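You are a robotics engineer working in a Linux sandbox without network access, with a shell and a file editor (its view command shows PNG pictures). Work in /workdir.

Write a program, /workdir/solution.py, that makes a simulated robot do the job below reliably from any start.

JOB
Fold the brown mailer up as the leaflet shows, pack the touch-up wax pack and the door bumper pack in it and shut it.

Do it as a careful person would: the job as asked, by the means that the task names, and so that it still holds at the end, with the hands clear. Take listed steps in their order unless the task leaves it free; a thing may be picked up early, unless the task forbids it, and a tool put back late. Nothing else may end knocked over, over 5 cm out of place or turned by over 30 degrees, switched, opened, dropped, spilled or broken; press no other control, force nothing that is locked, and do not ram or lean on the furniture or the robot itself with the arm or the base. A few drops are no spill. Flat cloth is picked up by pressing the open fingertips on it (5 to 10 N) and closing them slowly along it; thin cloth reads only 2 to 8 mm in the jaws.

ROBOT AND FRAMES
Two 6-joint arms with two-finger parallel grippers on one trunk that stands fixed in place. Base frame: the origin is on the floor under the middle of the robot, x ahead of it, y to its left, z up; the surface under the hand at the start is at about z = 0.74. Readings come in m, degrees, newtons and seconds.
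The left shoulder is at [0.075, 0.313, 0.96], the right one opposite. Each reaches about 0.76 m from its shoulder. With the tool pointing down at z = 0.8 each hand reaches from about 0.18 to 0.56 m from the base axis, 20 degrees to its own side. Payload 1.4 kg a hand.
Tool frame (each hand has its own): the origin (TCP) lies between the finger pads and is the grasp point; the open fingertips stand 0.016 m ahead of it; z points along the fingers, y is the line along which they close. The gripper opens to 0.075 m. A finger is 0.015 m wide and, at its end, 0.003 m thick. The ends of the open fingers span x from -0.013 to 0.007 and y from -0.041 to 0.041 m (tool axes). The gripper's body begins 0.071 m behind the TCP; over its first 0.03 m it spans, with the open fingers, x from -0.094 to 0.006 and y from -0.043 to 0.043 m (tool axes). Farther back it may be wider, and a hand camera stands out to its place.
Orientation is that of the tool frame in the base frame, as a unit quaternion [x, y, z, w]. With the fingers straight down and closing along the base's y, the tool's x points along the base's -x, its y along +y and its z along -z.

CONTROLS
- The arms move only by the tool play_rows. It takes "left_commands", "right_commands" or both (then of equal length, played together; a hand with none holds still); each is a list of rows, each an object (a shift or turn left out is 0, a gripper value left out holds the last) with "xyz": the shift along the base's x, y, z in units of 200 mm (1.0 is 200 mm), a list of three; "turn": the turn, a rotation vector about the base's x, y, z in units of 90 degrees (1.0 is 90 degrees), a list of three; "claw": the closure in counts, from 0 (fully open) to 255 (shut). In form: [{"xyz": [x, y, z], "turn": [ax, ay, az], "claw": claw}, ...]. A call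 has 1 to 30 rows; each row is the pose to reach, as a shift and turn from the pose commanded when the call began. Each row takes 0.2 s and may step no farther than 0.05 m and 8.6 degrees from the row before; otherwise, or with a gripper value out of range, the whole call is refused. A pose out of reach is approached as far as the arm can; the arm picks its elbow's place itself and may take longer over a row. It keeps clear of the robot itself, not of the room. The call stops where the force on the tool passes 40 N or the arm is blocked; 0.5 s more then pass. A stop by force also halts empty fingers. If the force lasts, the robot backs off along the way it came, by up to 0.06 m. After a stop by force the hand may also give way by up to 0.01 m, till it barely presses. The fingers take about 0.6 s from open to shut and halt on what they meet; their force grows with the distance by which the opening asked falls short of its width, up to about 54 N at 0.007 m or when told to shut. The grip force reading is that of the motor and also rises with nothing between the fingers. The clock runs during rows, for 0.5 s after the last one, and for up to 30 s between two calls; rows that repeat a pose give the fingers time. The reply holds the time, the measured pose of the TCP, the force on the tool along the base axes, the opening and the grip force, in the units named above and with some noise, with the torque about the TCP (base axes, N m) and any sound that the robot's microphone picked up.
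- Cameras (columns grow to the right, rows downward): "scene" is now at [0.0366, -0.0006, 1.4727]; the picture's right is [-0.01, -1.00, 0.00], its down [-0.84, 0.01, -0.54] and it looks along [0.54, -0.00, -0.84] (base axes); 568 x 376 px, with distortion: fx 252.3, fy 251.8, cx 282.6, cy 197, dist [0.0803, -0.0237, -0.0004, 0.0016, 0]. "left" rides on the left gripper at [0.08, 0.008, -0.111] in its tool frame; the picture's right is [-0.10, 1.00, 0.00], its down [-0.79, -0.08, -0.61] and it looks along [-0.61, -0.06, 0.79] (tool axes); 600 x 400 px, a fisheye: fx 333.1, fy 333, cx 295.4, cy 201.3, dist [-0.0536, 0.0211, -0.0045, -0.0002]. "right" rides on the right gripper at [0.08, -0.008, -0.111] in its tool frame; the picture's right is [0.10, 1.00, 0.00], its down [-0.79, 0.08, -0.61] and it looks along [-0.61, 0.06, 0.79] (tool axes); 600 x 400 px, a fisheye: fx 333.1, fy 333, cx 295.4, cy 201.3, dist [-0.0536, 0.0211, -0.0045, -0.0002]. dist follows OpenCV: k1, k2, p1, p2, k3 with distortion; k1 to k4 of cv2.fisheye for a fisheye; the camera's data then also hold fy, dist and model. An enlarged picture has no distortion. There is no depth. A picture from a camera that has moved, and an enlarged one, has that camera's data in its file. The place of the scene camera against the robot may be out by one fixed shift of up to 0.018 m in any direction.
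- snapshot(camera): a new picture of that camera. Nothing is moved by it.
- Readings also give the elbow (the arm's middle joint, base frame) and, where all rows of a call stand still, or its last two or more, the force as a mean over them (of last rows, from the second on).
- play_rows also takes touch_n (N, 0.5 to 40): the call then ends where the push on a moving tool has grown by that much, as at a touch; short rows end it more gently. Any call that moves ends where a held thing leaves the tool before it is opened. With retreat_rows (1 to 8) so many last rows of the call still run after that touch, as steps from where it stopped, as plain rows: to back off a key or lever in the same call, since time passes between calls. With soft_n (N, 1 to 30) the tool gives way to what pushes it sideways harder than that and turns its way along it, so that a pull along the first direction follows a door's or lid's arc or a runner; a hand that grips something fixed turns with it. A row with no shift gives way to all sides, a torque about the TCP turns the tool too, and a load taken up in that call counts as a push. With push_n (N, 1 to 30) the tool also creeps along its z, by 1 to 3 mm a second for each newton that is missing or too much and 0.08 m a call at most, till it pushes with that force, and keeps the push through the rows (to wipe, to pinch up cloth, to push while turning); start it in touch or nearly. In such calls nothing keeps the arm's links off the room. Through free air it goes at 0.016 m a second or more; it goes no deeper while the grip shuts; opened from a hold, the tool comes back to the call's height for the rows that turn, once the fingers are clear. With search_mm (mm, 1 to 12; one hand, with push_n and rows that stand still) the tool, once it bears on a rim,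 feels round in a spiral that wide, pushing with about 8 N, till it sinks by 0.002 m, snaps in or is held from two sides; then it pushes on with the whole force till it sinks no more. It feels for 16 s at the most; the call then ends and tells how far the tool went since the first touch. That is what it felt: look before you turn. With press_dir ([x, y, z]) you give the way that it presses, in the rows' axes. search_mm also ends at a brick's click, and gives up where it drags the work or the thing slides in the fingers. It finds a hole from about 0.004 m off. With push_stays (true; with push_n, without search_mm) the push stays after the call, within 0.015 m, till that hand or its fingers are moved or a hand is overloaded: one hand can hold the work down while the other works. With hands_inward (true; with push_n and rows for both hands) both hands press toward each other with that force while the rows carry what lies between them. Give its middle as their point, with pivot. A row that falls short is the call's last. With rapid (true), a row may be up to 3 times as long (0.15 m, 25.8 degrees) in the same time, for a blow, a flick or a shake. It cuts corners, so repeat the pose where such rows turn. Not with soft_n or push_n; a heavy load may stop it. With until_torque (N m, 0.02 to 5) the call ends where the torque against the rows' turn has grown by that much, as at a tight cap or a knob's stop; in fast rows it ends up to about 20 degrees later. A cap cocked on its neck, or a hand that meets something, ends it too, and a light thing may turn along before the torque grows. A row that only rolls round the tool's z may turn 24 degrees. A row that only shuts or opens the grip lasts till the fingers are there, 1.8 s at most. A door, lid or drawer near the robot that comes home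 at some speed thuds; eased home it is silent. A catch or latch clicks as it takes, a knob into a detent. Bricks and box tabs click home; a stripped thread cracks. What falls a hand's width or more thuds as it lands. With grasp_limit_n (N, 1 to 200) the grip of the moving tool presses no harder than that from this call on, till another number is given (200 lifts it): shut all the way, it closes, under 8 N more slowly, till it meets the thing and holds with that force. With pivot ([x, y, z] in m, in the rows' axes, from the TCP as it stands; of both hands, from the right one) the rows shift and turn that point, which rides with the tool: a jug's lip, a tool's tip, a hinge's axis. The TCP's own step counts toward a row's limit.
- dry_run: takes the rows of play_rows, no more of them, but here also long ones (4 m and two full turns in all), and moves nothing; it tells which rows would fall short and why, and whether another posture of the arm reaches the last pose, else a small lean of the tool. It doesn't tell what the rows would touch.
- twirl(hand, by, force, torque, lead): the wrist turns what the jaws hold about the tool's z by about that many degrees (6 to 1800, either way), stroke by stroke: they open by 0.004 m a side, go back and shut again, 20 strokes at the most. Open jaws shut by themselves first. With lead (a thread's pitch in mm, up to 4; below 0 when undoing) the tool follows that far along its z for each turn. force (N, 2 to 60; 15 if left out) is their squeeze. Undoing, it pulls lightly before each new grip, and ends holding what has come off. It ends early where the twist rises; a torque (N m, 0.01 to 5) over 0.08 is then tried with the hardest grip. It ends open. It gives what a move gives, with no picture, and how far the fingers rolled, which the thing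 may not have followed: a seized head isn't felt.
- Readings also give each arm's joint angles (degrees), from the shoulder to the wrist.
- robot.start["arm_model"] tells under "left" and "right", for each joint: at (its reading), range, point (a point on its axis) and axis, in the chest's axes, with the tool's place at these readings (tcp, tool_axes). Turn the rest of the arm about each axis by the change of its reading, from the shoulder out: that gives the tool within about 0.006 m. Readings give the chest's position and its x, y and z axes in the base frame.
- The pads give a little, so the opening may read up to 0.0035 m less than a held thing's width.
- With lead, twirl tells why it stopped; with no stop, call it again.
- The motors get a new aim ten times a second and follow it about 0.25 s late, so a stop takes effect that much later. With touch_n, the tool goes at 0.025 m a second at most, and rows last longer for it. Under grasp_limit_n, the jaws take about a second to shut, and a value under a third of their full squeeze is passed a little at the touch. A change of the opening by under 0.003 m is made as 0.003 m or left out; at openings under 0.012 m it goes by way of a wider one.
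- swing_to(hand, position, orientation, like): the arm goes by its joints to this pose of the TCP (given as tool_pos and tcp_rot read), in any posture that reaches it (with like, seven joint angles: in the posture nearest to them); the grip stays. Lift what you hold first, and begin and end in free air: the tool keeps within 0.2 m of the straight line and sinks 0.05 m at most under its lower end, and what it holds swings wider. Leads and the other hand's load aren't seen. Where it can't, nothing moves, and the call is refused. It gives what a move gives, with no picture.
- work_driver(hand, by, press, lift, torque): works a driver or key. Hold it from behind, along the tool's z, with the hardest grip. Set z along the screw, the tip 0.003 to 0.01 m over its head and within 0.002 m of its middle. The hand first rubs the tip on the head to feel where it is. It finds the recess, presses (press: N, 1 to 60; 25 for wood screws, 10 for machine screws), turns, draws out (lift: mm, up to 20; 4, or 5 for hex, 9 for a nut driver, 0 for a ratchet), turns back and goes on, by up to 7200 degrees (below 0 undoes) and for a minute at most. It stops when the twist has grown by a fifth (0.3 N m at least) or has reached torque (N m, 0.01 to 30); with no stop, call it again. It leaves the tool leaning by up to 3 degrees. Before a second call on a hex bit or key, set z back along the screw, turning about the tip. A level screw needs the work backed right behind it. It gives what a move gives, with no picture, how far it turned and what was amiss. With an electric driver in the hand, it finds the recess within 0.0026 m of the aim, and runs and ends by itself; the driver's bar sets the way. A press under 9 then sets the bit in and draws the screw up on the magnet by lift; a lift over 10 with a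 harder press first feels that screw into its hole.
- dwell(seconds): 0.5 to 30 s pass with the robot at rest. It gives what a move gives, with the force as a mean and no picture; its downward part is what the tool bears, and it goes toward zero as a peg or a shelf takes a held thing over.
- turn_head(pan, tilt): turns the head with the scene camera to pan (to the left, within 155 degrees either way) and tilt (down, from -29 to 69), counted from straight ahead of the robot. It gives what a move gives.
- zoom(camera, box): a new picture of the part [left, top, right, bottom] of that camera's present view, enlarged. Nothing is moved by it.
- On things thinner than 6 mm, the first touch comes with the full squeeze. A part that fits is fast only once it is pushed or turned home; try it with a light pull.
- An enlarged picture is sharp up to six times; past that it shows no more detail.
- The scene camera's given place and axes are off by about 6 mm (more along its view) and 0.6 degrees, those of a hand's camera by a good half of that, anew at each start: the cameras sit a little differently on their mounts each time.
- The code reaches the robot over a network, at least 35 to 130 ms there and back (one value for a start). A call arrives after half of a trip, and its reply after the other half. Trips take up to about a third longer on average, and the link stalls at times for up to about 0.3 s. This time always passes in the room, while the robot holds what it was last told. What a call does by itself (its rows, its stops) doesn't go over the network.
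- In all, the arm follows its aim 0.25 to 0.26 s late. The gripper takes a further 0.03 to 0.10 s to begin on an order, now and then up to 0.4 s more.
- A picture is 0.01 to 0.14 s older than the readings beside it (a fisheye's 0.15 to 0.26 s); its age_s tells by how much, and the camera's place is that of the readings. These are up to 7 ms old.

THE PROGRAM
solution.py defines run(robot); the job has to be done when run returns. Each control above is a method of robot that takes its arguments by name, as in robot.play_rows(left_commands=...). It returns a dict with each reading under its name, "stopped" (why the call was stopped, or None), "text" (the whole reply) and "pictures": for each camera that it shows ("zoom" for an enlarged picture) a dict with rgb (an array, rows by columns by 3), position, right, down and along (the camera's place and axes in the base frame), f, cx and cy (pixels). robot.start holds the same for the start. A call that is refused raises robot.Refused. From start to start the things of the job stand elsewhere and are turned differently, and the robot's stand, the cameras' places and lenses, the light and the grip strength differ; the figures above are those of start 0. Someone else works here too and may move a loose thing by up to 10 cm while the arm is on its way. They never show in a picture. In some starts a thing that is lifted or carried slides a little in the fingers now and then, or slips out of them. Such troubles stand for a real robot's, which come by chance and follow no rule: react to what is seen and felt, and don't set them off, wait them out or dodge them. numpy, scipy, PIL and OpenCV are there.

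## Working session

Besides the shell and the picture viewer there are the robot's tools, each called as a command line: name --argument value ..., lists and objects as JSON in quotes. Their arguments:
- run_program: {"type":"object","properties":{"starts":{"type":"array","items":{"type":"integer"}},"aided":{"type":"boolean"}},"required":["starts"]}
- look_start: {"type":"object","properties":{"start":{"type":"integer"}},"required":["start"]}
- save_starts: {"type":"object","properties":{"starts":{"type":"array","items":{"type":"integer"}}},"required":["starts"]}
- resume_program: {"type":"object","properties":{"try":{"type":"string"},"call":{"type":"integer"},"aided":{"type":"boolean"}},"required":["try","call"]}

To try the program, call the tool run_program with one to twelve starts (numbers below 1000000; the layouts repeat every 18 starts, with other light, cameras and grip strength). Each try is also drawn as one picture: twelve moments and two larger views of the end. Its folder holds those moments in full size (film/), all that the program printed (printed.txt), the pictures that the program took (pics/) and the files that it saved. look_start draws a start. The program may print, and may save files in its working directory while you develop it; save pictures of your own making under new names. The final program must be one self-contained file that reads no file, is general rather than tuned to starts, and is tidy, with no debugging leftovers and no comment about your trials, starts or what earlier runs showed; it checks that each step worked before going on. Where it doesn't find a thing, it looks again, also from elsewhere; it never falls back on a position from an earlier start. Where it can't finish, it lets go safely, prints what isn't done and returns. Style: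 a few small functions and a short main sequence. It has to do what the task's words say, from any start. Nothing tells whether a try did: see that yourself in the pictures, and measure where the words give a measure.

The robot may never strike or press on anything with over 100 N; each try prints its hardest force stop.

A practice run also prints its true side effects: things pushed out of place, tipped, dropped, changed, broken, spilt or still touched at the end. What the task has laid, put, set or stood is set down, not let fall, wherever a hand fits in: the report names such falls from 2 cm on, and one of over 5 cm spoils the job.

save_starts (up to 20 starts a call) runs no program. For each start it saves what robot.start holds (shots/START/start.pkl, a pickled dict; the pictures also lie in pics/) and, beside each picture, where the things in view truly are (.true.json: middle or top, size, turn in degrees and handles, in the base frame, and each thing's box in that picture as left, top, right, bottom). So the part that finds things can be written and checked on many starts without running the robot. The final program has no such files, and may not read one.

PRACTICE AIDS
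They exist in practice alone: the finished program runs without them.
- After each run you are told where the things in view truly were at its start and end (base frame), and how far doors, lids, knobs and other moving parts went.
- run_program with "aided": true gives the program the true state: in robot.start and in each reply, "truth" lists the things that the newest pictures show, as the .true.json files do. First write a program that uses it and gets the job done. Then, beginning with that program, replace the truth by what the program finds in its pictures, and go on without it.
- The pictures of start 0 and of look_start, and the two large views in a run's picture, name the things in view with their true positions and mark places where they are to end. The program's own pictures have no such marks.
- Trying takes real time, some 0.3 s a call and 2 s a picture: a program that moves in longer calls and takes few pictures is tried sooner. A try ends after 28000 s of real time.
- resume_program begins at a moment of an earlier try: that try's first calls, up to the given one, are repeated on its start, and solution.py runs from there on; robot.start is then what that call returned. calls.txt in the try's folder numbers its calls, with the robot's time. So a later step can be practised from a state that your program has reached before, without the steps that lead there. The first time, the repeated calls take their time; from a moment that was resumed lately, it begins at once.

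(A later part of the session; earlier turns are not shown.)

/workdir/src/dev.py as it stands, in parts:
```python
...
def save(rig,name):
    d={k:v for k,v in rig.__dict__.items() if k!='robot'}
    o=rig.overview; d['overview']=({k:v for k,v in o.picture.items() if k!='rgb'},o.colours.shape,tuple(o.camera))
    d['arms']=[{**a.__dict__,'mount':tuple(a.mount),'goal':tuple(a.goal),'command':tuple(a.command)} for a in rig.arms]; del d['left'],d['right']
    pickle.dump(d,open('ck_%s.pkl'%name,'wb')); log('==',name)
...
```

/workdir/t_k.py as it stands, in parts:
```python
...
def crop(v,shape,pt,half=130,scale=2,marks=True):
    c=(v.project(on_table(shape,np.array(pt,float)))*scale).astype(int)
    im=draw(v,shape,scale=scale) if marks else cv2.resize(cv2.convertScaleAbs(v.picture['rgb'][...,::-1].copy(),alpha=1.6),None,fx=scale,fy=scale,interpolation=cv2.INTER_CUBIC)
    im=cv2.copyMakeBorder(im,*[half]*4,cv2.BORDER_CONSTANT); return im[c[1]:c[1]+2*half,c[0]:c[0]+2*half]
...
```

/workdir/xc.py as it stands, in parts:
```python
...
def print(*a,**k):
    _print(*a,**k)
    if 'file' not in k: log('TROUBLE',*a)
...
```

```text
truly, at the start (base frame, m): brown mailer middle [0.27, 0.034, 0.741], turned -112.0 degrees; touch-up wax pack middle [0.375, 0.379, 0.749], turned -15.0 degrees; brown mailer inside top [0.274, 0.033, 0.743], turned -112.0 degrees; door bumper pack middle [0.352, -0.286, 0.749], turned 44.0 degrees; brown mailer right back ear middle [0.307, -0.105, 0.741], turned to 0.0 degrees (shut 90.0, open 0.0); brown mailer left wall top middle [0.331, 0.182, 0.741], turned to 0.0 degrees (shut 90.0, open 0.0); brown mailer left inner wall middle [0.344, 0.214, 0.741], turned to 0.0 degrees (shut 90.0, open 0.0); brown mailer left outer wall middle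 [0.318, 0.15, 0.741], turned to -0.0 degrees (shut 90.0, open 0.0); brown mailer left back ear middle [0.394, 0.108, 0.741], turned to 0.0 degrees (shut 90.0, open 0.0); brown mailer right lid wing middle [0.392, -0.13, 0.741], turned to 0.0 degrees (shut 90.0, open 0.0); brown mailer right outer wall middle [0.223, -0.082, 0.741], turned to -0.0 degrees (shut 90.0, open 0.0); brown mailer right wall top middle [0.21, -0.114, 0.741], turned to 0.0 degrees (shut 90.0, open 0.0); brown mailer back wall middle [0.352, 0.001, 0.741], turned to -0.0 degrees (shut 90.0, open 0.0); brown mailer right inner wall middle [0.197, -0.146, 0.741], turned to 0.0 degrees (shut 90.0, open 0.0); brown mailer left front ear middle [0.234, 0.173, 0.741], turned to -0.0 degrees (shut 90.0, open 0.0); brown mailer lid middle [0.432, -0.032, 0.741], turned to -0.0 degrees (shut 90.0, open 0.0)
truly, at the end (base frame, m): brown mailer middle [0.366, -0.004, 0.741], turned -81.0 degrees; touch-up wax pack middle [0.37, 0.005, 0.752], turned -81.0 degrees; door bumper pack middle [0.381, -0.008, 0.77], turned 99.0 degrees; brown mailer left wall top middle [0.351, 0.085, 0.804], turned to 90.7 degrees (shut 90.0, open 0.0); brown mailer left outer wall middle [0.351, 0.088, 0.773], turned to 89.6 degrees (shut 90.0, open 0.0); brown mailer left inner wall middle [0.352, 0.081, 0.773], turned to 88.7 degrees (shut 90.0, open 0.0); brown mailer left lid wing middle [0.354, 0.077, 0.779], turned to 90.3 degrees (shut 90.0, open 0.0); brown mailer right wall top middle [0.381, -0.093, 0.805], turned to 85.8 degrees (shut 90.0, open 0.0); brown mailer right outer wall middle [0.381, -0.096, 0.773], turned to 89.6 degrees (shut 90.0, open 0.0); brown mailer right inner wall middle [0.38, -0.089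, 0.774], turned to 93.5 degrees (shut 90.0, open 0.0); brown mailer right lid wing middle [0.38, -0.084, 0.779], turned to 90.8 degrees (shut 90.0, open 0.0); brown mailer right back ear middle [0.411, -0.088, 0.771], turned to 89.5 degrees (shut 90.0, open 0.0)
truly, parts that move: brown mailer right back ear turns from 90 (shut) to 0 (open) degrees: 0 at the start, -7.9 to 142.9 on the way, 89.5 at the end; brown mailer left wall top turns from 90 (shut) to 0 (open) degrees: 0 at the start, -0.1 to 99.2 on the way, 90.7 at the end; brown mailer left inner wall turns from 90 (shut) to 0 (open) degrees: 0 at the start, 0 to 109.1 on the way, 88.7 at the end; brown mailer left outer wall turns from 90 (shut) to 0 (open) degrees: -0 at the start, -0.3 to 90.4 on the way, 89.6 at the end; brown mailer left back ear turns from 90 (shut) to 0 (open) degrees: 0 at the start, -7.9 to 149.8 on the way, 89.5 at the end; brown mailer right lid wing turns from 90 (shut) to 0 (open) degrees: 0 at the start, -0.6 to 153.3 on the way, 90.8 at the end; brown mailer right outer wall turns from 90 (shut) to 0 (open) degrees: -0 at the start, -0.1 to 95.9 on the way, 89.6 at the end; brown mailer right wall top turns from 90 (shut) to 0 (open) degrees: 0 at the start, -0.1 to 88.4 on the way, 85.8 at the end
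The mailer is folded, packed and shut.

start 100: the program ran to its end; ended at 1074 s after 466 calls; force stops 0; side effects: none; picture: runs/145_start100/film.png
truly, at the start (base frame, m): brown mailer middle [0.417, 0.057, 0.741], turned -63.0 degrees; touch-up wax pack middle [0.502, 0.408, 0.749], turned -34.0 degrees; brown mailer inside top [0.42, 0.059, 0.743], turned -63.0 degrees; door bumper pack middle [0.56, -0.247, 0.749], turned -110.0 degrees; brown mailer left inner wall middle [0.327, 0.229, 0.741], turned to 0.0 degrees (shut 90.0, open 0.0); brown mailer left wall top middle [0.343, 0.199, 0.741], turned to 0.0 degrees (shut 90.0, open 0.0); brown mailer right front ear middle [0.393, -0.085, 0.741], turned to -0.0 degrees (shut 90.0, open 0.0); brown mailer left outer wall middle [0.359, 0.168, 0.741], turned to -0.0 degrees (shut 90.0, open 0.0); brown mailer left back ear middle [0.441, 0.199, 0.741], turned to 0.0 degrees (shut 90.0, open 0.0); brown mailer right inner wall middle [0.506, -0.115, 0.741], turned to 0.0 degrees (shut 90.0, open 0.0)
truly, at the end (base frame, m): brown mailer middle [0.354, 0.005, 0.741], turned -76.0 degrees; touch-up wax pack middle [0.359, 0.014, 0.752], turned -77.0 degrees; door bumper pack middle [0.369, 0.001, 0.77], turned -77.0 degrees; brown mailer left wall top middle [0.333, 0.093, 0.805], turned to 79.9 degrees (shut 90.0, open 0.0); brown mailer left outer wall middle [0.332, 0.096, 0.773], turned to 89.6 degrees (shut 90.0, open 0.0); brown mailer right wall top middle [0.375, -0.082, 0.804], turned to 93.6 degrees (shut 90.0, open 0.0); brown mailer right front ear middle [0.345, -0.09, 0.772], turned to 89.5 degrees (shut 90.0, open 0.0); brown mailer left inner wall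 middle [0.334, 0.089, 0.775], turned to 99.4 degrees (shut 90.0, open 0.0); brown mailer left lid wing middle [0.336, 0.085, 0.779], turned to 92.1 degrees (shut 90.0, open 0.0); brown mailer right outer wall middle [0.376, -0.085, 0.773], turned to 89.6 degrees (shut 90.0, open 0.0); brown mailer right inner wall middle [0.375, -0.079, 0.773], turned to 85.7 degrees (shut 90.0, open 0.0); brown mailer right lid wing middle [0.375, -0.074, 0.779], turned to 89.0 degrees (shut 90.0, open 0.0); brown mailer right back ear middle [0.406, -0.075, 0.771], turned to 89.5 degrees (shut 90.0, open 0.0)
truly, parts that move: brown mailer left inner wall turns from 90 (shut) to 0 (open) degrees: 0 at the start, 0 to 108.9 on the way, 99.4 at the end; brown mailer left wall top turns from 90 (shut) to 0 (open) degrees: 0 at the start, -0.1 to 99.3 on the way, 79.9 at the end; brown mailer right front ear turns from 90 (shut) to 0 (open) degrees: -0 at the start, -11.5 to 146 on the way, 89.5 at the end; brown mailer left outer wall turns from 90 (shut) to 0 (open) degrees: -0 at the start, -0 to 90.4 on the way, 89.6 at the end; brown mailer left back ear turns from 90 (shut) to 0 (open) degrees: 0 at the start, -7.9 to 143.9 on the way, 89.5 at the end; brown mailer right inner wall turns from 90 (shut) to 0 (open) degrees: 0 at the start, 0 to 85.7 on the way, 85.7 at the end; brown mailer left front ear turns from 90 (shut) to 0 (open) degrees: -0 at the start, -11.5 to 144.9 on the way, 89.5 at the end; brown mailer left lid wing turns from 90 (shut) to 0 (open) degrees: 0 at the start, 0 to 155.4 on the way, 92.1 at the end
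The mailer is folded, packed and shut.

start 101: the program ran to its end; ended at 1094 s after 466 calls; force stops 1, the hardest at 40 N; side effects: none; picture: runs/145_start101/film.png
truly, at the start (base frame, m): brown mailer middle [0.404, -0.057, 0.741], turned -54.0 degrees; touch-up wax pack middle [0.473, 0.249, 0.749], turned 162.0 degrees; brown mailer inside top [0.407, -0.055, 0.743], turned -54.0 degrees; door bumper pack middle [0.513, -0.408, 0.749], turned 157.0 degrees; brown mailer right front ear middle [0.402, -0.201, 0.741], turned to -0.0 degrees (shut 90.0, open 0.0); brown mailer right wall top middle [0.499, -0.186, 0.741], turned to 0.0 degrees (shut 90.0, open 0.0); brown mailer right outer wall middle [0.478, -0.158, 0.741], turned to -0.0 degrees (shut 90.0, open 0.0); brown mailer right inner wall middle [0.519, -0.214, 0.741], turned to 0.0 degrees (shut 90.0, open 0.0); brown mailer front wall middle [0.333, -0.109, 0.741], turned to 0.0 degrees (shut 90.0, open 0.0); black bar pull middle [0.531, 0.65, 0.825], turned -95.0 degrees; cabinet hinge carton middle [0.37, 0.73, 0.832], turned 180.0 degrees; brown mailer right back ear middle [0.542, -0.099, 0.741], turned to 0.0 degrees (shut 90.0, open 0.0); brown mailer left front ear middle [0.266, -0.016, 0.741], turned to -0.0 degrees (shut 90.0, open 0.0); brown mailer back wall middle [0.475, -0.005, 0.741], turned to -0.0 degrees (shut 90.0, open 0.0); brown mailer left outer wall middle [0.33, 0.043, 0.741], turned to -0.0 degrees (shut 90.0, open 0.0); brown mailer right lid wing middle [0.607, -0.038, 0.741], turned to 0.0 degrees (shut 90.0, open 0.0)
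truly, at the end (base frame, m): brown mailer middle [0.374, 0.019, 0.741], turned -75.0 degrees; touch-up wax pack middle [0.379, 0.027, 0.752], turned 105.0 degrees; cabinet hinge carton middle [0.37, 0.73, 0.832], turned 180.0 degrees; black bar pull middle [0.531, 0.65, 0.825], turned -95.0 degrees; brown mailer left wall top middle [0.351, 0.106, 0.804], turned to 94.5 degrees (shut 90.0, open 0.0); brown mailer left outer wall middle [0.35, 0.11, 0.773], turned to 89.6 degrees (shut 90.0, open 0.0); brown mailer left inner wall middle [0.352, 0.103, 0.773], turned to 84.8 degrees (shut 90.0, open 0.0); brown mailer left lid wing middle [0.355, 0.098, 0.779], turned to 93.3 degrees (shut 90.0, open 0.0); brown mailer right wall top middle [0.397, -0.068, 0.805], turned to 89.4 degrees (shut 90.0, open 0.0); brown mailer right outer wall middle [0.398, -0.071, 0.773], turned to 89.6 degrees (shut 90.0, open 0.0); brown mailer right inner wall middle [0.396, -0.064, 0.774], turned to 90.0 degrees (shut 90.0, open 0.0); brown mailer right lid wing middle [0.396, -0.059, 0.779], turned to 90.9 degrees (shut 90.0, open 0.0); brown mailer right back ear middle [0.427, -0.06, 0.771], turned to 89.5 degrees (shut 90.0, open 0.0)
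truly, parts that move: brown mailer right front ear turns from 90 (shut) to 0 (open) degrees: -0 at the start, -7.1 to 147.3 on the way, 89.5 at the end; brown mailer right wall top turns from 90 (shut) to 0 (open) degrees: 0 at the start, -0.1 to 99.5 on the way, 89.4 at the end; brown mailer right outer wall turns from 90 (shut) to 0 (open) degrees: -0 at the start, -0.1 to 96.6 on the way, 89.6 at the end; brown mailer right inner wall turns from 90 (shut) to 0 (open) degrees: 0 at the start, 0 to 108 on the way, 90 at the end; brown mailer front wall turns from 90 (shut) to 0 (open) degrees: 0 at the start, 0 to 138.4 on the way, 89.4 at the end; brown mailer right back ear turns from 90 (shut) to 0 (open) degrees: 0 at the start, -4.4 to 148.7 on the way, 89.5 at the end; brown mailer left front ear turns from 90 (shut) to 0 (open) degrees: -0 at the start, -7.1 to 149.5 on the way, 89.5 at the end; brown mailer back wall turns from 90 (shut) to 0 (open) degrees: -0 at the start, -0 to 137.6 on the way, 90.9 at the end
The mailer is folded, packed and shut.

start 102: the program ran to its end; ended at 1039 s after 445 calls; force stops 0; side effects: none; picture: runs/145_start102/film.png
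truly, at the start (base frame, m): brown mailer middle [0.381, 0.055, 0.741], turned -96.0 degrees; touch-up wax pack middle [0.463, 0.4, 0.749], turned 107.0 degrees; brown mailer inside top [0.385, 0.055, 0.743], turned -96.0 degrees; door bumper pack middle [0.495, -0.31, 0.749], turned -171.0 degrees; brown mailer left outer wall middle [0.394, 0.179, 0.741], turned to -0.0 degrees (shut 90.0, open 0.0); brown mailer left front ear middle [0.307, 0.179, 0.741], turned to -0.0 degrees (shut 90.0, open 0.0); brown mailer right inner wall middle [0.36, -0.138, 0.741], turned to 0.0 degrees (shut 90.0, open 0.0); brown mailer right wall top middle [0.364, -0.104, 0.741], turned to 0.0 degrees (shut 90.0, open 0.0); brown mailer left wall top middle [0.398, 0.214, 0.741], turned to 0.0 degrees (shut 90.0, open 0.0); brown mailer right front ear middle [0.282, -0.05, 0.741], turned to -0.0 degrees (shut 90.0, open 0.0); brown mailer right outer wall middle [0.367, -0.069, 0.741], turned to -0.0 degrees (shut 90.0, open 0.0); brown mailer left inner wall middle [0.401, 0.248, 0.741], turned to 0.0 degrees (shut 90.0, open 0.0); brown mailer front wall middle [0.293, 0.064, 0.741], turned to 0.0 degrees (shut 90.0, open 0.0); brown mailer left back ear middle [0.479, 0.16, 0.741], turned to 0.0 degrees (shut 90.0, open 0.0); brown mailer right back ear middle [0.455, -0.068, 0.741], turned to 0.0 degrees (shut 90.0, open 0.0); brown mailer back wall middle [0.468, 0.046, 0.741], turned to -0.0 degrees (shut 90.0, open 0.0)
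truly, at the end (base frame, m): brown mailer middle [0.354, 0.01, 0.741], turned -75.0 degrees; touch-up wax pack middle [0.357, 0.016, 0.752], turned 104.0 degrees; brown mailer left wall top middle [0.331, 0.097, 0.804], turned to 90.6 degrees (shut 90.0, open 0.0); brown mailer left outer wall middle [0.33, 0.1, 0.773], turned to 89.6 degrees (shut 90.0, open 0.0); brown mailer right wall top middle [0.378, -0.078, 0.804], turned to 92.5 degrees (shut 90.0, open 0.0); brown mailer left inner wall middle [0.332, 0.093, 0.773], turned to 88.8 degrees (shut 90.0, open 0.0); brown mailer left lid wing middle [0.335, 0.088, 0.779], turned to 91.6 degrees (shut 90.0, open 0.0); brown mailer right outer wall middle [0.379, -0.081, 0.773], turned to 89.6 degrees (shut 90.0, open 0.0); brown mailer right inner wall middle [0.377, -0.074, 0.773], turned to 86.9 degrees (shut 90.0, open 0.0); brown mailer right lid wing middle [0.377, -0.07, 0.779], turned to 89.0 degrees (shut 90.0, open 0.0)
truly, parts that move: brown mailer left outer wall turns from 90 (shut) to 0 (open) degrees: -0 at the start, -0 to 90.4 on the way, 89.6 at the end; brown mailer left front ear turns from 90 (shut) to 0 (open) degrees: -0 at the start, -13.1 to 148.9 on the way, 89.5 at the end; brown mailer right inner wall turns from 90 (shut) to 0 (open) degrees: 0 at the start, 0 to 109.7 on the way, 86.9 at the end; brown mailer right wall top turns from 90 (shut) to 0 (open) degrees: 0 at the start, -0.1 to 99.1 on the way, 92.5 at the end; brown mailer left wall top turns from 90 (shut) to 0 (open) degrees: 0 at the start, -0.1 to 98.7 on the way, 90.6 at the end; brown mailer right front ear turns from 90 (shut) to 0 (open) degrees: -0 at the start, -13.1 to 145.7 on the way, 89.5 at the end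; brown mailer right outer wall turns from 90 (shut) to 0 (open) degrees: -0 at the start, -0.7 to 94 on the way, 89.6 at the end; brown mailer left inner wall turns from 90 (shut) to 0 (open) degrees: 0 at the start, 0 to 109.1 on the way, 88.8 at the end
The mailer is folded, packed and shut.

start 103: the program ran to its end; ended at 1108 s after 483 calls; force stops 0; side effects: none; picture: runs/145_start103/film.png
truly, at the start (base frame, m): brown mailer middle [0.36, -0.082, 0.741], turned -80.0 degrees; touch-up wax pack middle [0.491, 0.249, 0.749], turned 37.0 degrees; brown mailer inside top [0.364, -0.081, 0.743], turned -80.0 degrees; door bumper pack middle [0.507, -0.299, 0.749], turned 75.0 degrees; brown mailer left inner wall middle [0.328, 0.109, 0.741], turned to 0.0 degrees (shut 90.0, open 0.0); brown mailer left wall top middle [0.333, 0.076, 0.741], turned to 0.0 degrees (shut 90.0, open 0.0); brown mailer left outer wall middle [0.339, 0.041, 0.741], turned to -0.0 degrees (shut 90.0, open 0.0); brown mailer left front ear middle [0.255, 0.017, 0.741], turned to -0.0 degrees (shut 90.0, open 0.0); brown mailer left back ear middle [0.426, 0.046, 0.741], turned to 0.0 degrees (shut 90.0, open 0.0); brown mailer front wall middle [0.273, -0.097, 0.741], turned to 0.0 degrees (shut 90.0, open 0.0); brown mailer left lid wing middle [0.515, 0.051, 0.741], turned to 0.0 degrees (shut 90.0, open 0.0); brown mailer back wall middle [0.447, -0.067, 0.741], turned to -0.0 degrees (shut 90.0, open 0.0); brown mailer lid middle [0.532, -0.053, 0.741], turned to -0.0 degrees (shut 90.0, open 0.0); brown mailer right inner wall middle [0.392, -0.273, 0.741], turned to 0.0 degrees (shut 90.0, open 0.0); brown mailer right front ear middle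 [0.294, -0.21, 0.741], turned to -0.0 degrees (shut 90.0, open 0.0); brown mailer right outer wall middle [0.381, -0.205, 0.741], turned to -0.0 degrees (shut 90.0, open 0.0)
truly, at the end (base frame, m): brown mailer middle [0.365, 0.005, 0.741], turned -77.0 degrees; touch-up wax pack middle [0.37, 0.015, 0.752], turned -78.0 degrees; brown mailer left wall top middle [0.345, 0.093, 0.805], turned to 81.0 degrees (shut 90.0, open 0.0); brown mailer left outer wall middle [0.344, 0.096, 0.773], turned to 89.6 degrees (shut 90.0, open 0.0); brown mailer left inner wall middle [0.346, 0.089, 0.775], turned to 98.3 degrees (shut 90.0, open 0.0); brown mailer left lid wing middle [0.348, 0.085, 0.779], turned to 90.1 degrees (shut 90.0, open 0.0); brown mailer right wall top middle [0.385, -0.083, 0.804], turned to 92.4 degrees (shut 90.0, open 0.0); brown mailer right outer wall middle [0.386, -0.086, 0.773], turned to 89.6 degrees (shut 90.0, open 0.0); brown mailer right inner wall middle [0.384, -0.079, 0.773], turned to 87.0 degrees (shut 90.0, open 0.0); brown mailer right lid wing middle [0.384, -0.074, 0.779], turned to 92.2 degrees (shut 90.0, open 0.0); brown mailer right back ear middle [0.415, -0.076, 0.771], turned to 89.5 degrees (shut 90.0, open 0.0); black bar pull middle [0.531, 0.75, 0.825], turned -95.0 degrees; cabinet hinge carton middle [0.37, 0.83, 0.832], turned 180.0 degrees
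truly, parts that move: brown mailer left inner wall turns from 90 (shut) to 0 (open) degrees: 0 at the start, 0 to 98.9 on the way, 98.3 at the end; brown mailer left wall top turns from 90 (shut) to 0 (open) degrees: 0 at the start, -0.1 to 99.5 on the way, 81 at the end; brown mailer left outer wall turns from 90 (shut) to 0 (open) degrees: -0 at the start, -0 to 90.4 on the way, 89.6 at the end; brown mailer left front ear turns from 90 (shut) to 0 (open) degrees: -0 at the start, -13.8 to 146.3 on the way, 89.5 at the end; brown mailer left back ear turns from 90 (shut) to 0 (open) degrees: 0 at the start, -4.3 to 145 on the way, 89.5 at the end; brown mailer front wall turns from 90 (shut) to 0 (open) degrees: 0 at the start, 0 to 141.6 on the way, 89.4 at the end; brown mailer left lid wing turns from 90 (shut) to 0 (open) degrees: 0 at the start, 0 to 152 on the way, 90.1 at the end; brown mailer back wall turns from 90 (shut) to 0 (open) degrees: -0 at the start, -0 to 137.6 on the way, 90.9 at the end
The mailer is folded, packed and shut.

start 104: the program ran to its end; ended at 1188 s after 520 calls; force stops 0; side effects: none; picture: runs/145_start104/film.png
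truly, at the start (base frame, m): brown mailer middle [0.293, 0.115, 0.741], turned -106.0 degrees; touch-up wax pack middle [0.396, 0.398, 0.749], turned -94.0 degrees; brown mailer inside top [0.297, 0.114, 0.743], turned -106.0 degrees; door bumper pack middle [0.469, -0.27, 0.749], turned -34.0 degrees; brown mailer left outer wall middle [0.328, 0.235, 0.741], turned to -0.0 degrees (shut 90.0, open 0.0); brown mailer left wall top middle [0.337, 0.269, 0.741], turned to 0.0 degrees (shut 90.0, open 0.0); brown mailer left front ear middle [0.242, 0.25, 0.741], turned to -0.0 degrees (shut 90.0, open 0.0); brown mailer left inner wall middle [0.347, 0.302, 0.741], turned to 0.0 degrees (shut 90.0, open 0.0); brown mailer left back ear middle [0.408, 0.202, 0.741], turned to 0.0 degrees (shut 90.0, open 0.0); brown mailer front wall middle [0.209, 0.14, 0.741], turned to 0.0 degrees (shut 90.0, open 0.0); brown mailer back wall middle [0.378, 0.091, 0.741], turned to -0.0 degrees (shut 90.0, open 0.0); brown mailer left lid wing middle [0.49, 0.168, 0.741], turned to 0.0 degrees (shut 90.0, open 0.0); brown mailer lid middle [0.461, 0.067, 0.741], turned to -0.0 degrees (shut 90.0, open 0.0); brown mailer right front ear middle [0.178, 0.029, 0.741], turned to -0.0 degrees (shut 90.0, open 0.0); brown mailer right outer wall middle [0.258, -0.005, 0.741], turned to -0.0 degrees (shut 90.0, open 0.0); brown mailer right back ear middle [0.344, -0.019, 0.741], turned to 0.0 degrees (shut 90.0, open 0.0)
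truly, at the end (base frame, m): touch-up wax pack middle [0.366, 0.024, 0.752], turned 103.0 degrees; brown mailer left wall top middle [0.342, 0.104, 0.804], turned to 91.5 degrees (shut 90.0, open 0.0); brown mailer left outer wall middle [0.341, 0.107, 0.773], turned to 89.6 degrees (shut 90.0, open 0.0); brown mailer left inner wall middle [0.343, 0.1, 0.773], turned to 87.8 degrees (shut 90.0, open 0.0); brown mailer left lid wing middle [0.345, 0.095, 0.779], turned to 92.6 degrees (shut 90.0, open 0.0); brown mailer right wall top middle [0.383, -0.072, 0.805], turned to 80.3 degrees (shut 90.0, open 0.0); brown mailer right outer wall middle [0.384, -0.075, 0.773], turned to 89.6 degrees (shut 90.0, open 0.0); brown mailer right inner wall middle [0.382, -0.068, 0.775], turned to 98.9 degrees (shut 90.0, open 0.0); brown mailer right lid wing middle [0.382, -0.064, 0.779], turned to 89.1 degrees (shut 90.0, open 0.0); black bar pull middle [0.481, 0.8, 0.825], turned -95.0 degrees
truly, parts that move: brown mailer left outer wall turns from 90 (shut) to 0 (open) degrees: -0 at the start, -0.1 to 90.4 on the way, 89.6 at the end; brown mailer left wall top turns from 90 (shut) to 0 (open) degrees: 0 at the start, -0.1 to 99.4 on the way, 91.5 at the end; brown mailer left front ear turns from 90 (shut) to 0 (open) degrees: -0 at the start, -11.9 to 151 on the way, 89.5 at the end; brown mailer left inner wall turns from 90 (shut) to 0 (open) degrees: 0 at the start, 0 to 106.8 on the way, 87.8 at the end; brown mailer left back ear turns from 90 (shut) to 0 (open) degrees: 0 at the start, -7.7 to 141.3 on the way, 89.5 at the end; brown mailer front wall turns from 90 (shut) to 0 (open) degrees: 0 at the start, 0 to 140.6 on the way, 89.4 at the end; brown mailer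 back wall turns from 90 (shut) to 0 (open) degrees: -0 at the start, -0 to 139.8 on the way, 90.9 at the end; brown mailer left lid wing turns from 90 (shut) to 0 (open) degrees: 0 at the start, 0 to 156.3 on the way, 92.6 at the end
The mailer is folded, packed and shut.

start 105: the program ran to its end; ended at 1100 s after 464 calls; force stops 0; side effects: none; picture: runs/145_start105/film.png
truly, at the start (base frame, m): brown mailer middle [0.444, -0.122, 0.741], turned -93.0 degrees; touch-up wax pack middle [0.457, 0.304, 0.749], turned -124.0 degrees; brown mailer inside top [0.448, -0.122, 0.743], turned -93.0 degrees; door bumper pack middle [0.457, -0.43, 0.749], turned 15.0 degrees; brown mailer right front ear middle [0.351, -0.232, 0.741], turned to -0.0 degrees (shut 90.0, open 0.0); brown mailer front wall middle [0.357, -0.117, 0.741], turned to 0.0 degrees (shut 90.0, open 0.0); brown mailer right outer wall middle [0.437, -0.246, 0.741], turned to -0.0 degrees (shut 90.0, open 0.0); brown mailer right wall top middle [0.435, -0.281, 0.741], turned to 0.0 degrees (shut 90.0, open 0.0); brown mailer right inner wall middle [0.433, -0.315, 0.741], turned to 0.0 degrees (shut 90.0, open 0.0); brown mailer right back ear middle [0.524, -0.241, 0.741], turned to 0.0 degrees (shut 90.0, open 0.0); brown mailer left front ear middle [0.364, -0.002, 0.741], turned to -0.0 degrees (shut 90.0, open 0.0); brown mailer back wall middle [0.532, -0.127, 0.741], turned to -0.0 degrees (shut 90.0, open 0.0); black bar pull middle [0.531, 0.7, 0.825], turned -95.0 degrees; brown mailer left outer wall middle [0.451, 0.003, 0.741], turned to -0.0 degrees (shut 90.0, open 0.0); brown mailer left wall top middle [0.453, 0.038, 0.741], turned to 0.0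 degrees (shut 90.0, open 0.0); cabinet hinge carton middle [0.37, 0.78, 0.832], turned 180.0 degrees
truly, at the end (base frame, m): brown mailer middle [0.356, 0.009, 0.741], turned -76.0 degrees; touch-up wax pack middle [0.361, 0.02, 0.752], turned 103.0 degrees; brown mailer left wall top middle [0.335, 0.096, 0.804], turned to 93.0 degrees (shut 90.0, open 0.0); brown mailer left outer wall middle [0.334, 0.099, 0.773], turned to 89.6 degrees (shut 90.0, open 0.0); brown mailer right wall top middle [0.378, -0.079, 0.804], turned to 91.0 degrees (shut 90.0, open 0.0); brown mailer left inner wall middle [0.336, 0.092, 0.773], turned to 86.4 degrees (shut 90.0, open 0.0); brown mailer left lid wing middle [0.338, 0.089, 0.779], turned to 89.0 degrees (shut 90.0, open 0.0); cabinet hinge carton middle [0.37, 0.78, 0.832], turned 180.0 degrees; brown mailer right outer wall middle [0.379, -0.082, 0.773], turned to 89.6 degrees (shut 90.0, open 0.0); black bar pull middle [0.531, 0.7, 0.825], turned -95.0 degrees; brown mailer right inner wall middle [0.377, -0.075, 0.773], turned to 88.3 degrees (shut 90.0, open 0.0); brown mailer right lid wing middle [0.377, -0.071, 0.779], turned to 89.7 degrees (shut 90.0, open 0.0); brown mailer right back ear middle [0.408, -0.071, 0.771], turned to 89.5 degrees (shut 90.0, open 0.0)
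truly, parts that move: brown mailer right front ear turns from 90 (shut) to 0 (open) degrees: -0 at the start, -8.4 to 145.4 on the way, 89.5 at the end; brown mailer front wall turns from 90 (shut) to 0 (open) degrees: 0 at the start, 0 to 139 on the way, 89.4 at the end; brown mailer right outer wall turns from 90 (shut) to 0 (open) degrees: -0 at the start, -0 to 94.6 on the way, 89.6 at the end; brown mailer right wall top turns from 90 (shut) to 0 (open) degrees: 0 at the start, -0.1 to 99.3 on the way, 91 at the end; brown mailer right inner wall turns from 90 (shut) to 0 (open) degrees: 0 at the start, 0 to 88.4 on the way, 88.3 at the end; brown mailer right back ear turns from 90 (shut) to 0 (open) degrees: 0 at the start, -5.4 to 143.9 on the way, 89.5 at the end; brown mailer left front ear turns from 90 (shut) to 0 (open) degrees: -0 at the start, -8.4 to 149.2 on the way, 89.5 at the end; brown mailer back wall turns from 90 (shut) to 0 (open) degrees: -0 at the start, -0 to 138.3 on the way, 90.9 at the end
The mailer is folded, packed and shut.

start 106: the program ran to its end; ended at 1107 s after 464 calls; force stops 0; side effects: none; picture: runs/145_start106/film.png
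truly, at the start (base frame, m): brown mailer middle [0.43, 0.035, 0.741], turned -126.0 degrees; touch-up wax pack middle [0.525, 0.365, 0.749], turned 117.0 degrees; brown mailer inside top [0.433, 0.032, 0.743], turned -126.0 degrees; door bumper pack middle [0.553, -0.285, 0.749], turned -56.0 degrees; brown mailer right inner wall middle [0.317, -0.123, 0.741], turned to 0.0 degrees (shut 90.0, open 0.0); brown mailer right wall top middle [0.337, -0.095, 0.741], turned to 0.0 degrees (shut 90.0, open 0.0); brown mailer right outer wall middle [0.358, -0.067, 0.741], turned to -0.0 degrees (shut 90.0, open 0.0); brown mailer right front ear middle [0.293, -0.009, 0.741], turned to -0.0 degrees (shut 90.0, open 0.0); brown mailer right back ear middle [0.434, -0.109, 0.741], turned to 0.0 degrees (shut 90.0, open 0.0); brown mailer front wall middle [0.359, 0.086, 0.741], turned to 0.0 degrees (shut 90.0, open 0.0); brown mailer right lid wing middle [0.511, -0.153, 0.741], turned to 0.0 degrees (shut 90.0, open 0.0); brown mailer back wall middle [0.502, -0.017, 0.741], turned to -0.0 degrees (shut 90.0, open 0.0); brown mailer lid middle [0.572, -0.067, 0.741], turned to -0.0 degrees (shut 90.0, open 0.0); brown mailer left front ear middle [0.426, 0.179, 0.741], turned to -0.0 degrees (shut 90.0, open 0.0); brown mailer left outer wall middle [0.503, 0.136, 0.741], turned to -0.0 degrees (shut 90.0, open 0.0); brown mailer left back ear middle [0.568, 0.078, 0.741], turned to 0.0 degrees (shut 90.0, open 0.0)
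truly, at the end (base frame, m): brown mailer middle [0.374, 0.013, 0.741], turned -76.0 degrees; touch-up wax pack middle [0.377, 0.022, 0.752], turned 104.0 degrees; door bumper pack middle [0.39, 0.008, 0.77], turned 104.0 degrees; brown mailer left wall top middle [0.352, 0.1, 0.804], turned to 90.9 degrees (shut 90.0, open 0.0); brown mailer left outer wall middle [0.352, 0.104, 0.773], turned to 89.6 degrees (shut 90.0, open 0.0); brown mailer left inner wall middle [0.353, 0.097, 0.773], turned to 88.4 degrees (shut 90.0, open 0.0); brown mailer left lid wing middle [0.356, 0.091, 0.779], turned to 93.7 degrees (shut 90.0, open 0.0); brown mailer right wall top middle [0.395, -0.075, 0.805], turned to 82.3 degrees (shut 90.0, open 0.0); brown mailer right front ear middle [0.364, -0.082, 0.772], turned to 89.5 degrees (shut 90.0, open 0.0); brown mailer right outer wall middle [0.396, -0.078, 0.773], turned to 89.6 degrees (shut 90.0, open 0.0); brown mailer right inner wall middle [0.394, -0.071, 0.774], turned to 97.0 degrees (shut 90.0, open 0.0); brown mailer right lid wing middle [0.394, -0.067, 0.779], turned to 89.6 degrees (shut 90.0, open 0.0)
truly, parts that move: brown mailer right inner wall turns from 90 (shut) to 0 (open) degrees: 0 at the start, 0 to 104.1 on the way, 97 at the end; brown mailer right wall top turns from 90 (shut) to 0 (open) degrees: 0 at the start, -0.1 to 98.8 on the way, 82.3 at the end; brown mailer right outer wall turns from 90 (shut) to 0 (open) degrees: -0 at the start, -0 to 95.8 on the way, 89.6 at the end; brown mailer right front ear turns from 90 (shut) to 0 (open) degrees: -0 at the start, -8.1 to 144.9 on the way, 89.5 at the end; brown mailer right back ear turns from 90 (shut) to 0 (open) degrees: 0 at the start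, -7.1 to 147.1 on the way, 89.5 at the end; brown mailer front wall turns from 90 (shut) to 0 (open) degrees: 0 at the start, 0 to 138.8 on the way, 89.4 at the end; brown mailer right lid wing turns from 90 (shut) to 0 (open) degrees: 0 at the start, -1 to 151.4 on the way, 89.6 at the end; brown mailer back wall turns from 90 (shut) to 0 (open) degrees: -0 at the start, -0 to 139.6 on the way, 90.9 at the end
The mailer is folded, packed and shut.

start 107: the program ran to its end; ended at 1067 s after 450 calls; force stops 0; side effects: none; picture: runs/145_start107/film.png
truly, at the start (base frame, m): brown mailer middle [0.351, -0.031, 0.741], turned -122.0 degrees; touch-up wax pack middle [0.446, 0.342, 0.749], turned -149.0 degrees; brown mailer inside top [0.355, -0.033, 0.743], turned -122.0 degrees; door bumper pack middle [0.493, -0.341, 0.749], turned -170.0 degrees; brown mailer left front ear middle [0.339, 0.112, 0.741], turned to -0.0 degrees (shut 90.0, open 0.0); brown mailer front wall middle [0.277, 0.016, 0.741], turned to 0.0 degrees (shut 90.0, open 0.0); brown mailer left outer wall middle [0.418, 0.075, 0.741], turned to -0.0 degrees (shut 90.0, open 0.0); brown mailer left wall top middle [0.436, 0.104, 0.741], turned to 0.0 degrees (shut 90.0, open 0.0); brown mailer right front ear middle [0.217, -0.082, 0.741], turned to -0.0 degrees (shut 90.0, open 0.0); brown mailer left inner wall middle [0.455, 0.133, 0.741], turned to 0.0 degrees (shut 90.0, open 0.0); brown mailer right outer wall middle [0.285, -0.137, 0.741], turned to -0.0 degrees (shut 90.0, open 0.0); brown mailer left back ear middle [0.486, 0.02, 0.741], turned to 0.0 degrees (shut 90.0, open 0.0); brown mailer back wall middle [0.426, -0.078, 0.741], turned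 to -0.0 degrees (shut 90.0, open 0.0); brown mailer right wall top middle [0.266, -0.167, 0.741], turned to 0.0 degrees (shut 90.0, open 0.0); brown mailer right inner wall middle [0.248, -0.196, 0.741], turned to 0.0 degrees (shut 90.0, open 0.0); brown mailer right back ear middle [0.363, -0.175, 0.741], turned to 0.0 degrees (shut 90.0, open 0.0)
truly, at the end (base frame, m): brown mailer middle [0.368, 0.005, 0.741], turned -77.0 degrees; touch-up wax pack middle [0.371, 0.014, 0.752], turned 101.0 degrees; brown mailer left wall top middle [0.348, 0.093, 0.804], turned to 91.4 degrees (shut 90.0, open 0.0); brown mailer left outer wall middle [0.347, 0.096, 0.773], turned to 89.6 degrees (shut 90.0, open 0.0); brown mailer left inner wall middle [0.349, 0.089, 0.773], turned to 87.9 degrees (shut 90.0, open 0.0); brown mailer left lid wing middle [0.351, 0.084, 0.779], turned to 90.9 degrees (shut 90.0, open 0.0); brown mailer right wall top middle [0.388, -0.083, 0.805], turned to 89.8 degrees (shut 90.0, open 0.0); brown mailer right outer wall middle [0.389, -0.087, 0.773], turned to 89.6 degrees (shut 90.0, open 0.0); brown mailer right inner wall middle [0.387, -0.08, 0.774], turned to 89.6 degrees (shut 90.0, open 0.0); brown mailer right lid wing middle [0.387, -0.075, 0.779], turned to 89.1 degrees (shut 90.0, open 0.0); black bar pull middle [0.531, 0.75, 0.825], turned -95.0 degrees; cabinet hinge carton middle [0.37, 0.83, 0.832], turned 180.0 degrees
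truly, parts that move: brown mailer left front ear turns from 90 (shut) to 0 (open) degrees: -0 at the start, -12.2 to 146.7 on the way, 89.5 at the end; brown mailer front wall turns from 90 (shut) to 0 (open) degrees: 0 at the start, 0 to 140.8 on the way, 89.4 at the end; brown mailer left outer wall turns from 90 (shut) to 0 (open) degrees: -0 at the start, -0 to 90.4 on the way, 89.6 at the end; brown mailer left wall top turns from 90 (shut) to 0 (open) degrees: 0 at the start, -0.1 to 99.4 on the way, 91.4 at the end; brown mailer right front ear turns from 90 (shut) to 0 (open) degrees: -0 at the start, -12.2 to 146.6 on the way, 89.5 at the end; brown mailer left inner wall turns from 90 (shut) to 0 (open) degrees: 0 at the start, 0 to 104.3 on the way, 87.9 at the end; brown mailer right outer wall turns from 90 (shut) to 0 (open) degrees: -0 at the start, -0.2 to 94.8 on the way, 89.6 at the end; brown mailer left back ear turns from 90 (shut) to 0 (open) degrees: 0 at the start, -8.1 to 145 on the way, 89.5 at the end
The mailer is folded, packed and shut.
```

```bash
cd /workdir && python3 - <<'EOF'
from PIL import Image, ImageDraw
import glob
o=Image.new('RGB',(1600,900))
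for k,s in enumerate(range(96,108)):
    f=sorted(glob.glob('runs/145_start%d/film/*'%s))[-1]
    i=Image.open(f).convert('RGB'); w,h=i.size
    i=i.crop((int(w*.17),int(h*.15),int(w*.83),int(h*.9))).resize((400,300)); ImageDraw.Draw(i).text((4,4),str(s),fill='yellow'); o.paste(i,(k%4*400,k//4*300))
o.save('/tmp/m.png'); print(f,w,h)
EOF
cat src/g_pack.py
```

```text
runs/145_start107/film/11_1067s.png 640 400


# ---------------------------------------------------------------- the packs

Pack = namedtuple("Pack", "name length width green")
Place = namedtuple("Place", "middle yaw misfit")
PACKS = Pack("touch-up wax pack", 110, 45, True), Pack("door bumper pack", 85, 52, False)
PACK_HEIGHT = 18.0


def fit_pack(pack, cells, eye, level):
    """The place at which a pack lying on that level best casts the outline of these cells."""
    ways = np.array([(cos(angle), sin(angle)) for angle in range(0, 360, 10)])
    extents, fits = (cells @ ways.T).max(0), []
    middle = np.array([*(cells.max(0) + cells.min(0)) / 2, TABLE + level + PACK_HEIGHT / 2])
    box = (np.mgrid[:2, :2, :2].reshape(3, 8).T - 0.5) * (pack.length, pack.width, PACK_HEIGHT)
    for yaw in range(0, 180, 2):
        rays = middle + box @ spin(0, 0, yaw).T - eye
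        outline = (eye + rays * (middle[2] - eye[2]) / rays[:, 2:])[:, :2]
        shift, misfit = np.linalg.lstsq(ways, extents - (outline @ ways.T).max(0), rcond=None)[:2]
        fits.append(Place(middle + (*shift, 0), yaw, np.sqrt(misfit[0] / len(ways))))
    return min(fits, key=lambda fit: fit.misfit)


def packs_in(view, pack, worst, level=0):
    """The places where a picture seems to show the pack, known by its colour and size; the likeliest first."""
    colours, shown = top_view(view, level + PACK_HEIGHT / 2)
    red, green, blue = np.moveaxis(colours, -1, 0)
    tint = np.maximum(green, blue) - red
    tinted = shown & (tint > min(0.2, np.median(tint[shown]) + 0.25)) & ((green > blue) == pack.green)
    count, blobs = cv2.connectedComponents(cv2.dilate(np.uint8(tinted), np.ones((5, 5))))
    patches = [np.argwhere(tinted & (blobs == blob)) * TABLE_CELL + TABLE_CORNER for blob in range(1, count)]
    fits = [fit_pack(pack, cells, view.camera.origin, level) for cells in patches if len(cells) > 60]
    return sorted((fit for fit in fits if fit.misfit < worst), key=lambda fit: fit.misfit)


def hand_view(rig, arm):
    view = View(rig.call("snapshot", camera=arm.side)["pictures"][arm.side])
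    tip, axes = arm.true_pose()
    view.camera = Camera(tip + axes @ arm.mount.origin, axes @ arm.mount.axes)
    return view


def find_pack(rig, pack):
    """Looks for a pack on either half of the table and closely at what may be it; then with the hands' cameras."""
    for sign in 1, -1:
        half = scene_view(rig, [(x, sign * y, TABLE) for x in (230, 700) for y in (-60, 540)], 0)
        for rough in packs_in(half, pack, 40)[:3]:
            for place in packs_in(scene_view(rig, [rough.middle + (0, y, 0) for y in (-130, 130)], 0), pack, 7):
                return place
    for arm in rig.arms:
        for x, y in (300, 330), (400, 430), (470, 300):
            rig.move({arm: [Goal(np.array([x, arm.sign * y, 920.0]), DOWN, jaws=OPEN)]})
            for place in packs_in(hand_view(rig, arm), pack, 15):
                return place
        park(rig, arm)
    raise Trouble(f"the {pack.name} is not to be seen")


def grasp_axes(arm, place):
    """Tool axes that close across a pack, tilted along and across it no more than the reach asks for; and the tilt along it."""
    def effort(tilt, cant, roll):
        return tilt + 2.2 * cant + 9 * (posture(arm, roll=roll)[:, 1] @ arm.goal.axes[:, 1] < 0)
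    ways = product(range(0, 45, 5), (0, 6, 12), (-arm.sign * place.yaw, 180 - arm.sign * place.yaw))
    for tilt, cant, roll in sorted(ways, key=lambda way: effort(*way)):
        along, across, _ = np.sign((place.middle - arm.pivots[1]) @ posture(arm, roll=roll))
        axes = posture(arm, roll=roll) @ spin(0, along * tilt, 0) @ spin(-across * cant, 0, 0)
        if arm.reaches(place.middle, axes):
            return axes, along * tilt
    raise Trouble("a pack lies out of reach")


def wind_to(arm, goal):
    """A route to a goal on which a wide turn of the wrist goes the way round that its stops allow."""
    halfway = (arm.aim + arm.solve(goal.tip, goal.axes, arm.home)) / 2
    return [Goal((arm.goal.tip + goal.tip) / 2, arm.chain(halfway)[1], jaws=goal.jaws), goal]


def nearer_arm(rig, place):
    return rig.left if place.middle[1] > rig.shape["y"] else rig.right


def holds(arm, pack):
    return arm.jaws == 0 and abs(arm.width - pack.width + 1) < 6


def look_closely(rig, arm, pack, place):
    """Brings the open hand over a pack till its camera shows the pack where it is expected; returns that place."""
    for _ in range(4):
        axes, _ = grasp_axes(arm, place)
        rig.move({arm: wind_to(arm, Goal(place.middle - 75 * axes[:, 2], axes, jaws=OPEN))})
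        expected, place = place, next(iter(packs_in(hand_view(rig, arm), pack, 25)), None)
        if not place or np.linalg.norm(place.middle - expected.middle) > 130:
            raise Trouble(f"the {pack.name} is no longer there")
        lined_up = grasp_axes(arm, place)[0][:, 1] @ axes[:, 1] > cos(18)
        if lined_up and place.misfit < 7 and np.linalg.norm(place.middle - expected.middle) < 25:
            return place
    raise Trouble(f"the {pack.name} can't be made out")


def pick_pack(rig, arm, pack, place):
    """Lowers the fingers on either side of a pack till they touch the table, and takes it from a little above."""
    place = look_closely(rig, arm, pack, place)
    axes, arm.tilt = grasp_axes(arm, place)
    cant = abs(axes[2, 1])
    middle = place.middle + cant * OPEN / 2 * UP
    rig.move({arm: [Goal(middle + 30 * UP, axes), Goal(middle, axes)]}, 8)
    if arm.true_pose()[0][2] > middle[2] + 6:
        raise Trouble(f"a finger came down on the {pack.name}")
    rig.move({arm: [Goal(middle - 13 * UP, axes, -3 * UP)]}, 6)
    rig.move({arm: [Goal(middle * (1, 1, 0) + (arm.true_pose()[0][2] + 6 - 22 * cant) * UP, axes)] * 3}, 8)
    rig.move({arm: [arm.goal._replace(jaws=0)] * 6}, grasp_limit_n=12)
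    carry_pack(rig, arm, pack, [arm.goal._replace(tip=arm.goal.tip + 16 * UP)], 10)


def carry_pack(rig, arm, pack, route, pace):
    rig.move({arm: route}, pace)
    if not holds(arm, pack):
        raise Trouble(f"the {pack.name} is not in the fingers")


def release_pack(rig, arm, pack):
    rig.move({arm: [arm.goal._replace(force=0 * UP, jaws=pack.width + 8)] * 4}, grasp_limit_n=200)


def lay_aside(rig, arm, pack):
    """Sets the pack in the hand down on a spot in easy reach and clear of the card."""
    def merit(spot):
        clearance = np.linalg.norm(card - spot, axis=1).min()
        return 100 * arm.reaches(spot, axes) + min(clearance, 90) - 0.2 * np.linalg.norm(spot[:2] - (400, arm.sign * 370))
    card, axes = placed_marks(rig.shape, rig.overview.camera.origin).points, DOWN @ spin(0, arm.tilt, 0)
    spot = max((np.array([x, arm.sign * y, TABLE]) for x in (380, 420, 460) for y in (370, 410, 450)), key=merit)
    carry_pack(rig, arm, pack, [Goal(spot + max(arm.goal.tip[2] - TABLE, 35) * UP, axes)], 15)
    rig.move({arm: [Goal(spot + 12 * UP, axes), Goal(spot + 4 * UP, axes, -2 * UP)]}, 6)
    release_pack(rig, arm, pack)
    draw_back(rig, arm)


def put_in_box(rig, arm, pack, level):
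    """Lowers the pack between the lid and the front wall onto that level; its low edge lands well on the pack below."""
    def inside(u, v, height, pitch, press=0):
        return rig.goal((u, arm.sign * v, height), posture(arm, 0, pitch, 0, 90), -press * UP, None)
    u = 17 if level > CARD else 9
    carry_pack(rig, arm, pack, wind_to(arm, inside(-5, 260, 30, 16)), 20)
    carry_pack(rig, arm, pack, [inside(-5, 200, 100, 16), inside(-5, 8, 100, 16)], 20)
    lowering = [inside(3, 8, 62, 16), inside(u - 3, 8, level + 28, 14), inside(u, 8, level + 15, 12), inside(u, 8, level + 11, 12, 1)]
    rig.move({arm: lowering}, 6)
    release_pack(rig, arm, pack)
    rig.move({arm: [inside(u - 5, 8, level + 35, 14), inside(-3, 8, 100, 16)]}, 8)
    rig.move({arm: [inside(-10, 200, 150, 16)]})


def clear_pack(rig, pack, place):
    arm = nearer_arm(rig, place)
    pick_pack(rig, arm, pack, place)
    lay_aside(rig, arm, pack)


def stow_pack(rig, pack, level):
    """Puts a pack in the box, or, if it lies too far off for an upright grasp, nearer by."""
    place = find_pack(rig, pack)
    arm = nearer_arm(rig, place)
    pick_pack(rig, arm, pack, place)
    if abs(arm.tilt) > 10:
        lay_aside(rig, arm, pack)
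    else:
        put_in_box(rig, arm, pack, level)


def lies_in_box(rig, pack, level):
    """Whether the pack shows between the walls, flat or not."""
    places = packs_in(shape_view(rig, [rig.shape], 0), pack, 25, level)
    spots = [(place.middle - on_table(rig.shape, 0 * UP)) @ spin(0, 0, rig.shape["yaw"]) for place in places]
    return any(abs(u) < 50 and abs(v) < 70 for u, v, _ in spots)
```

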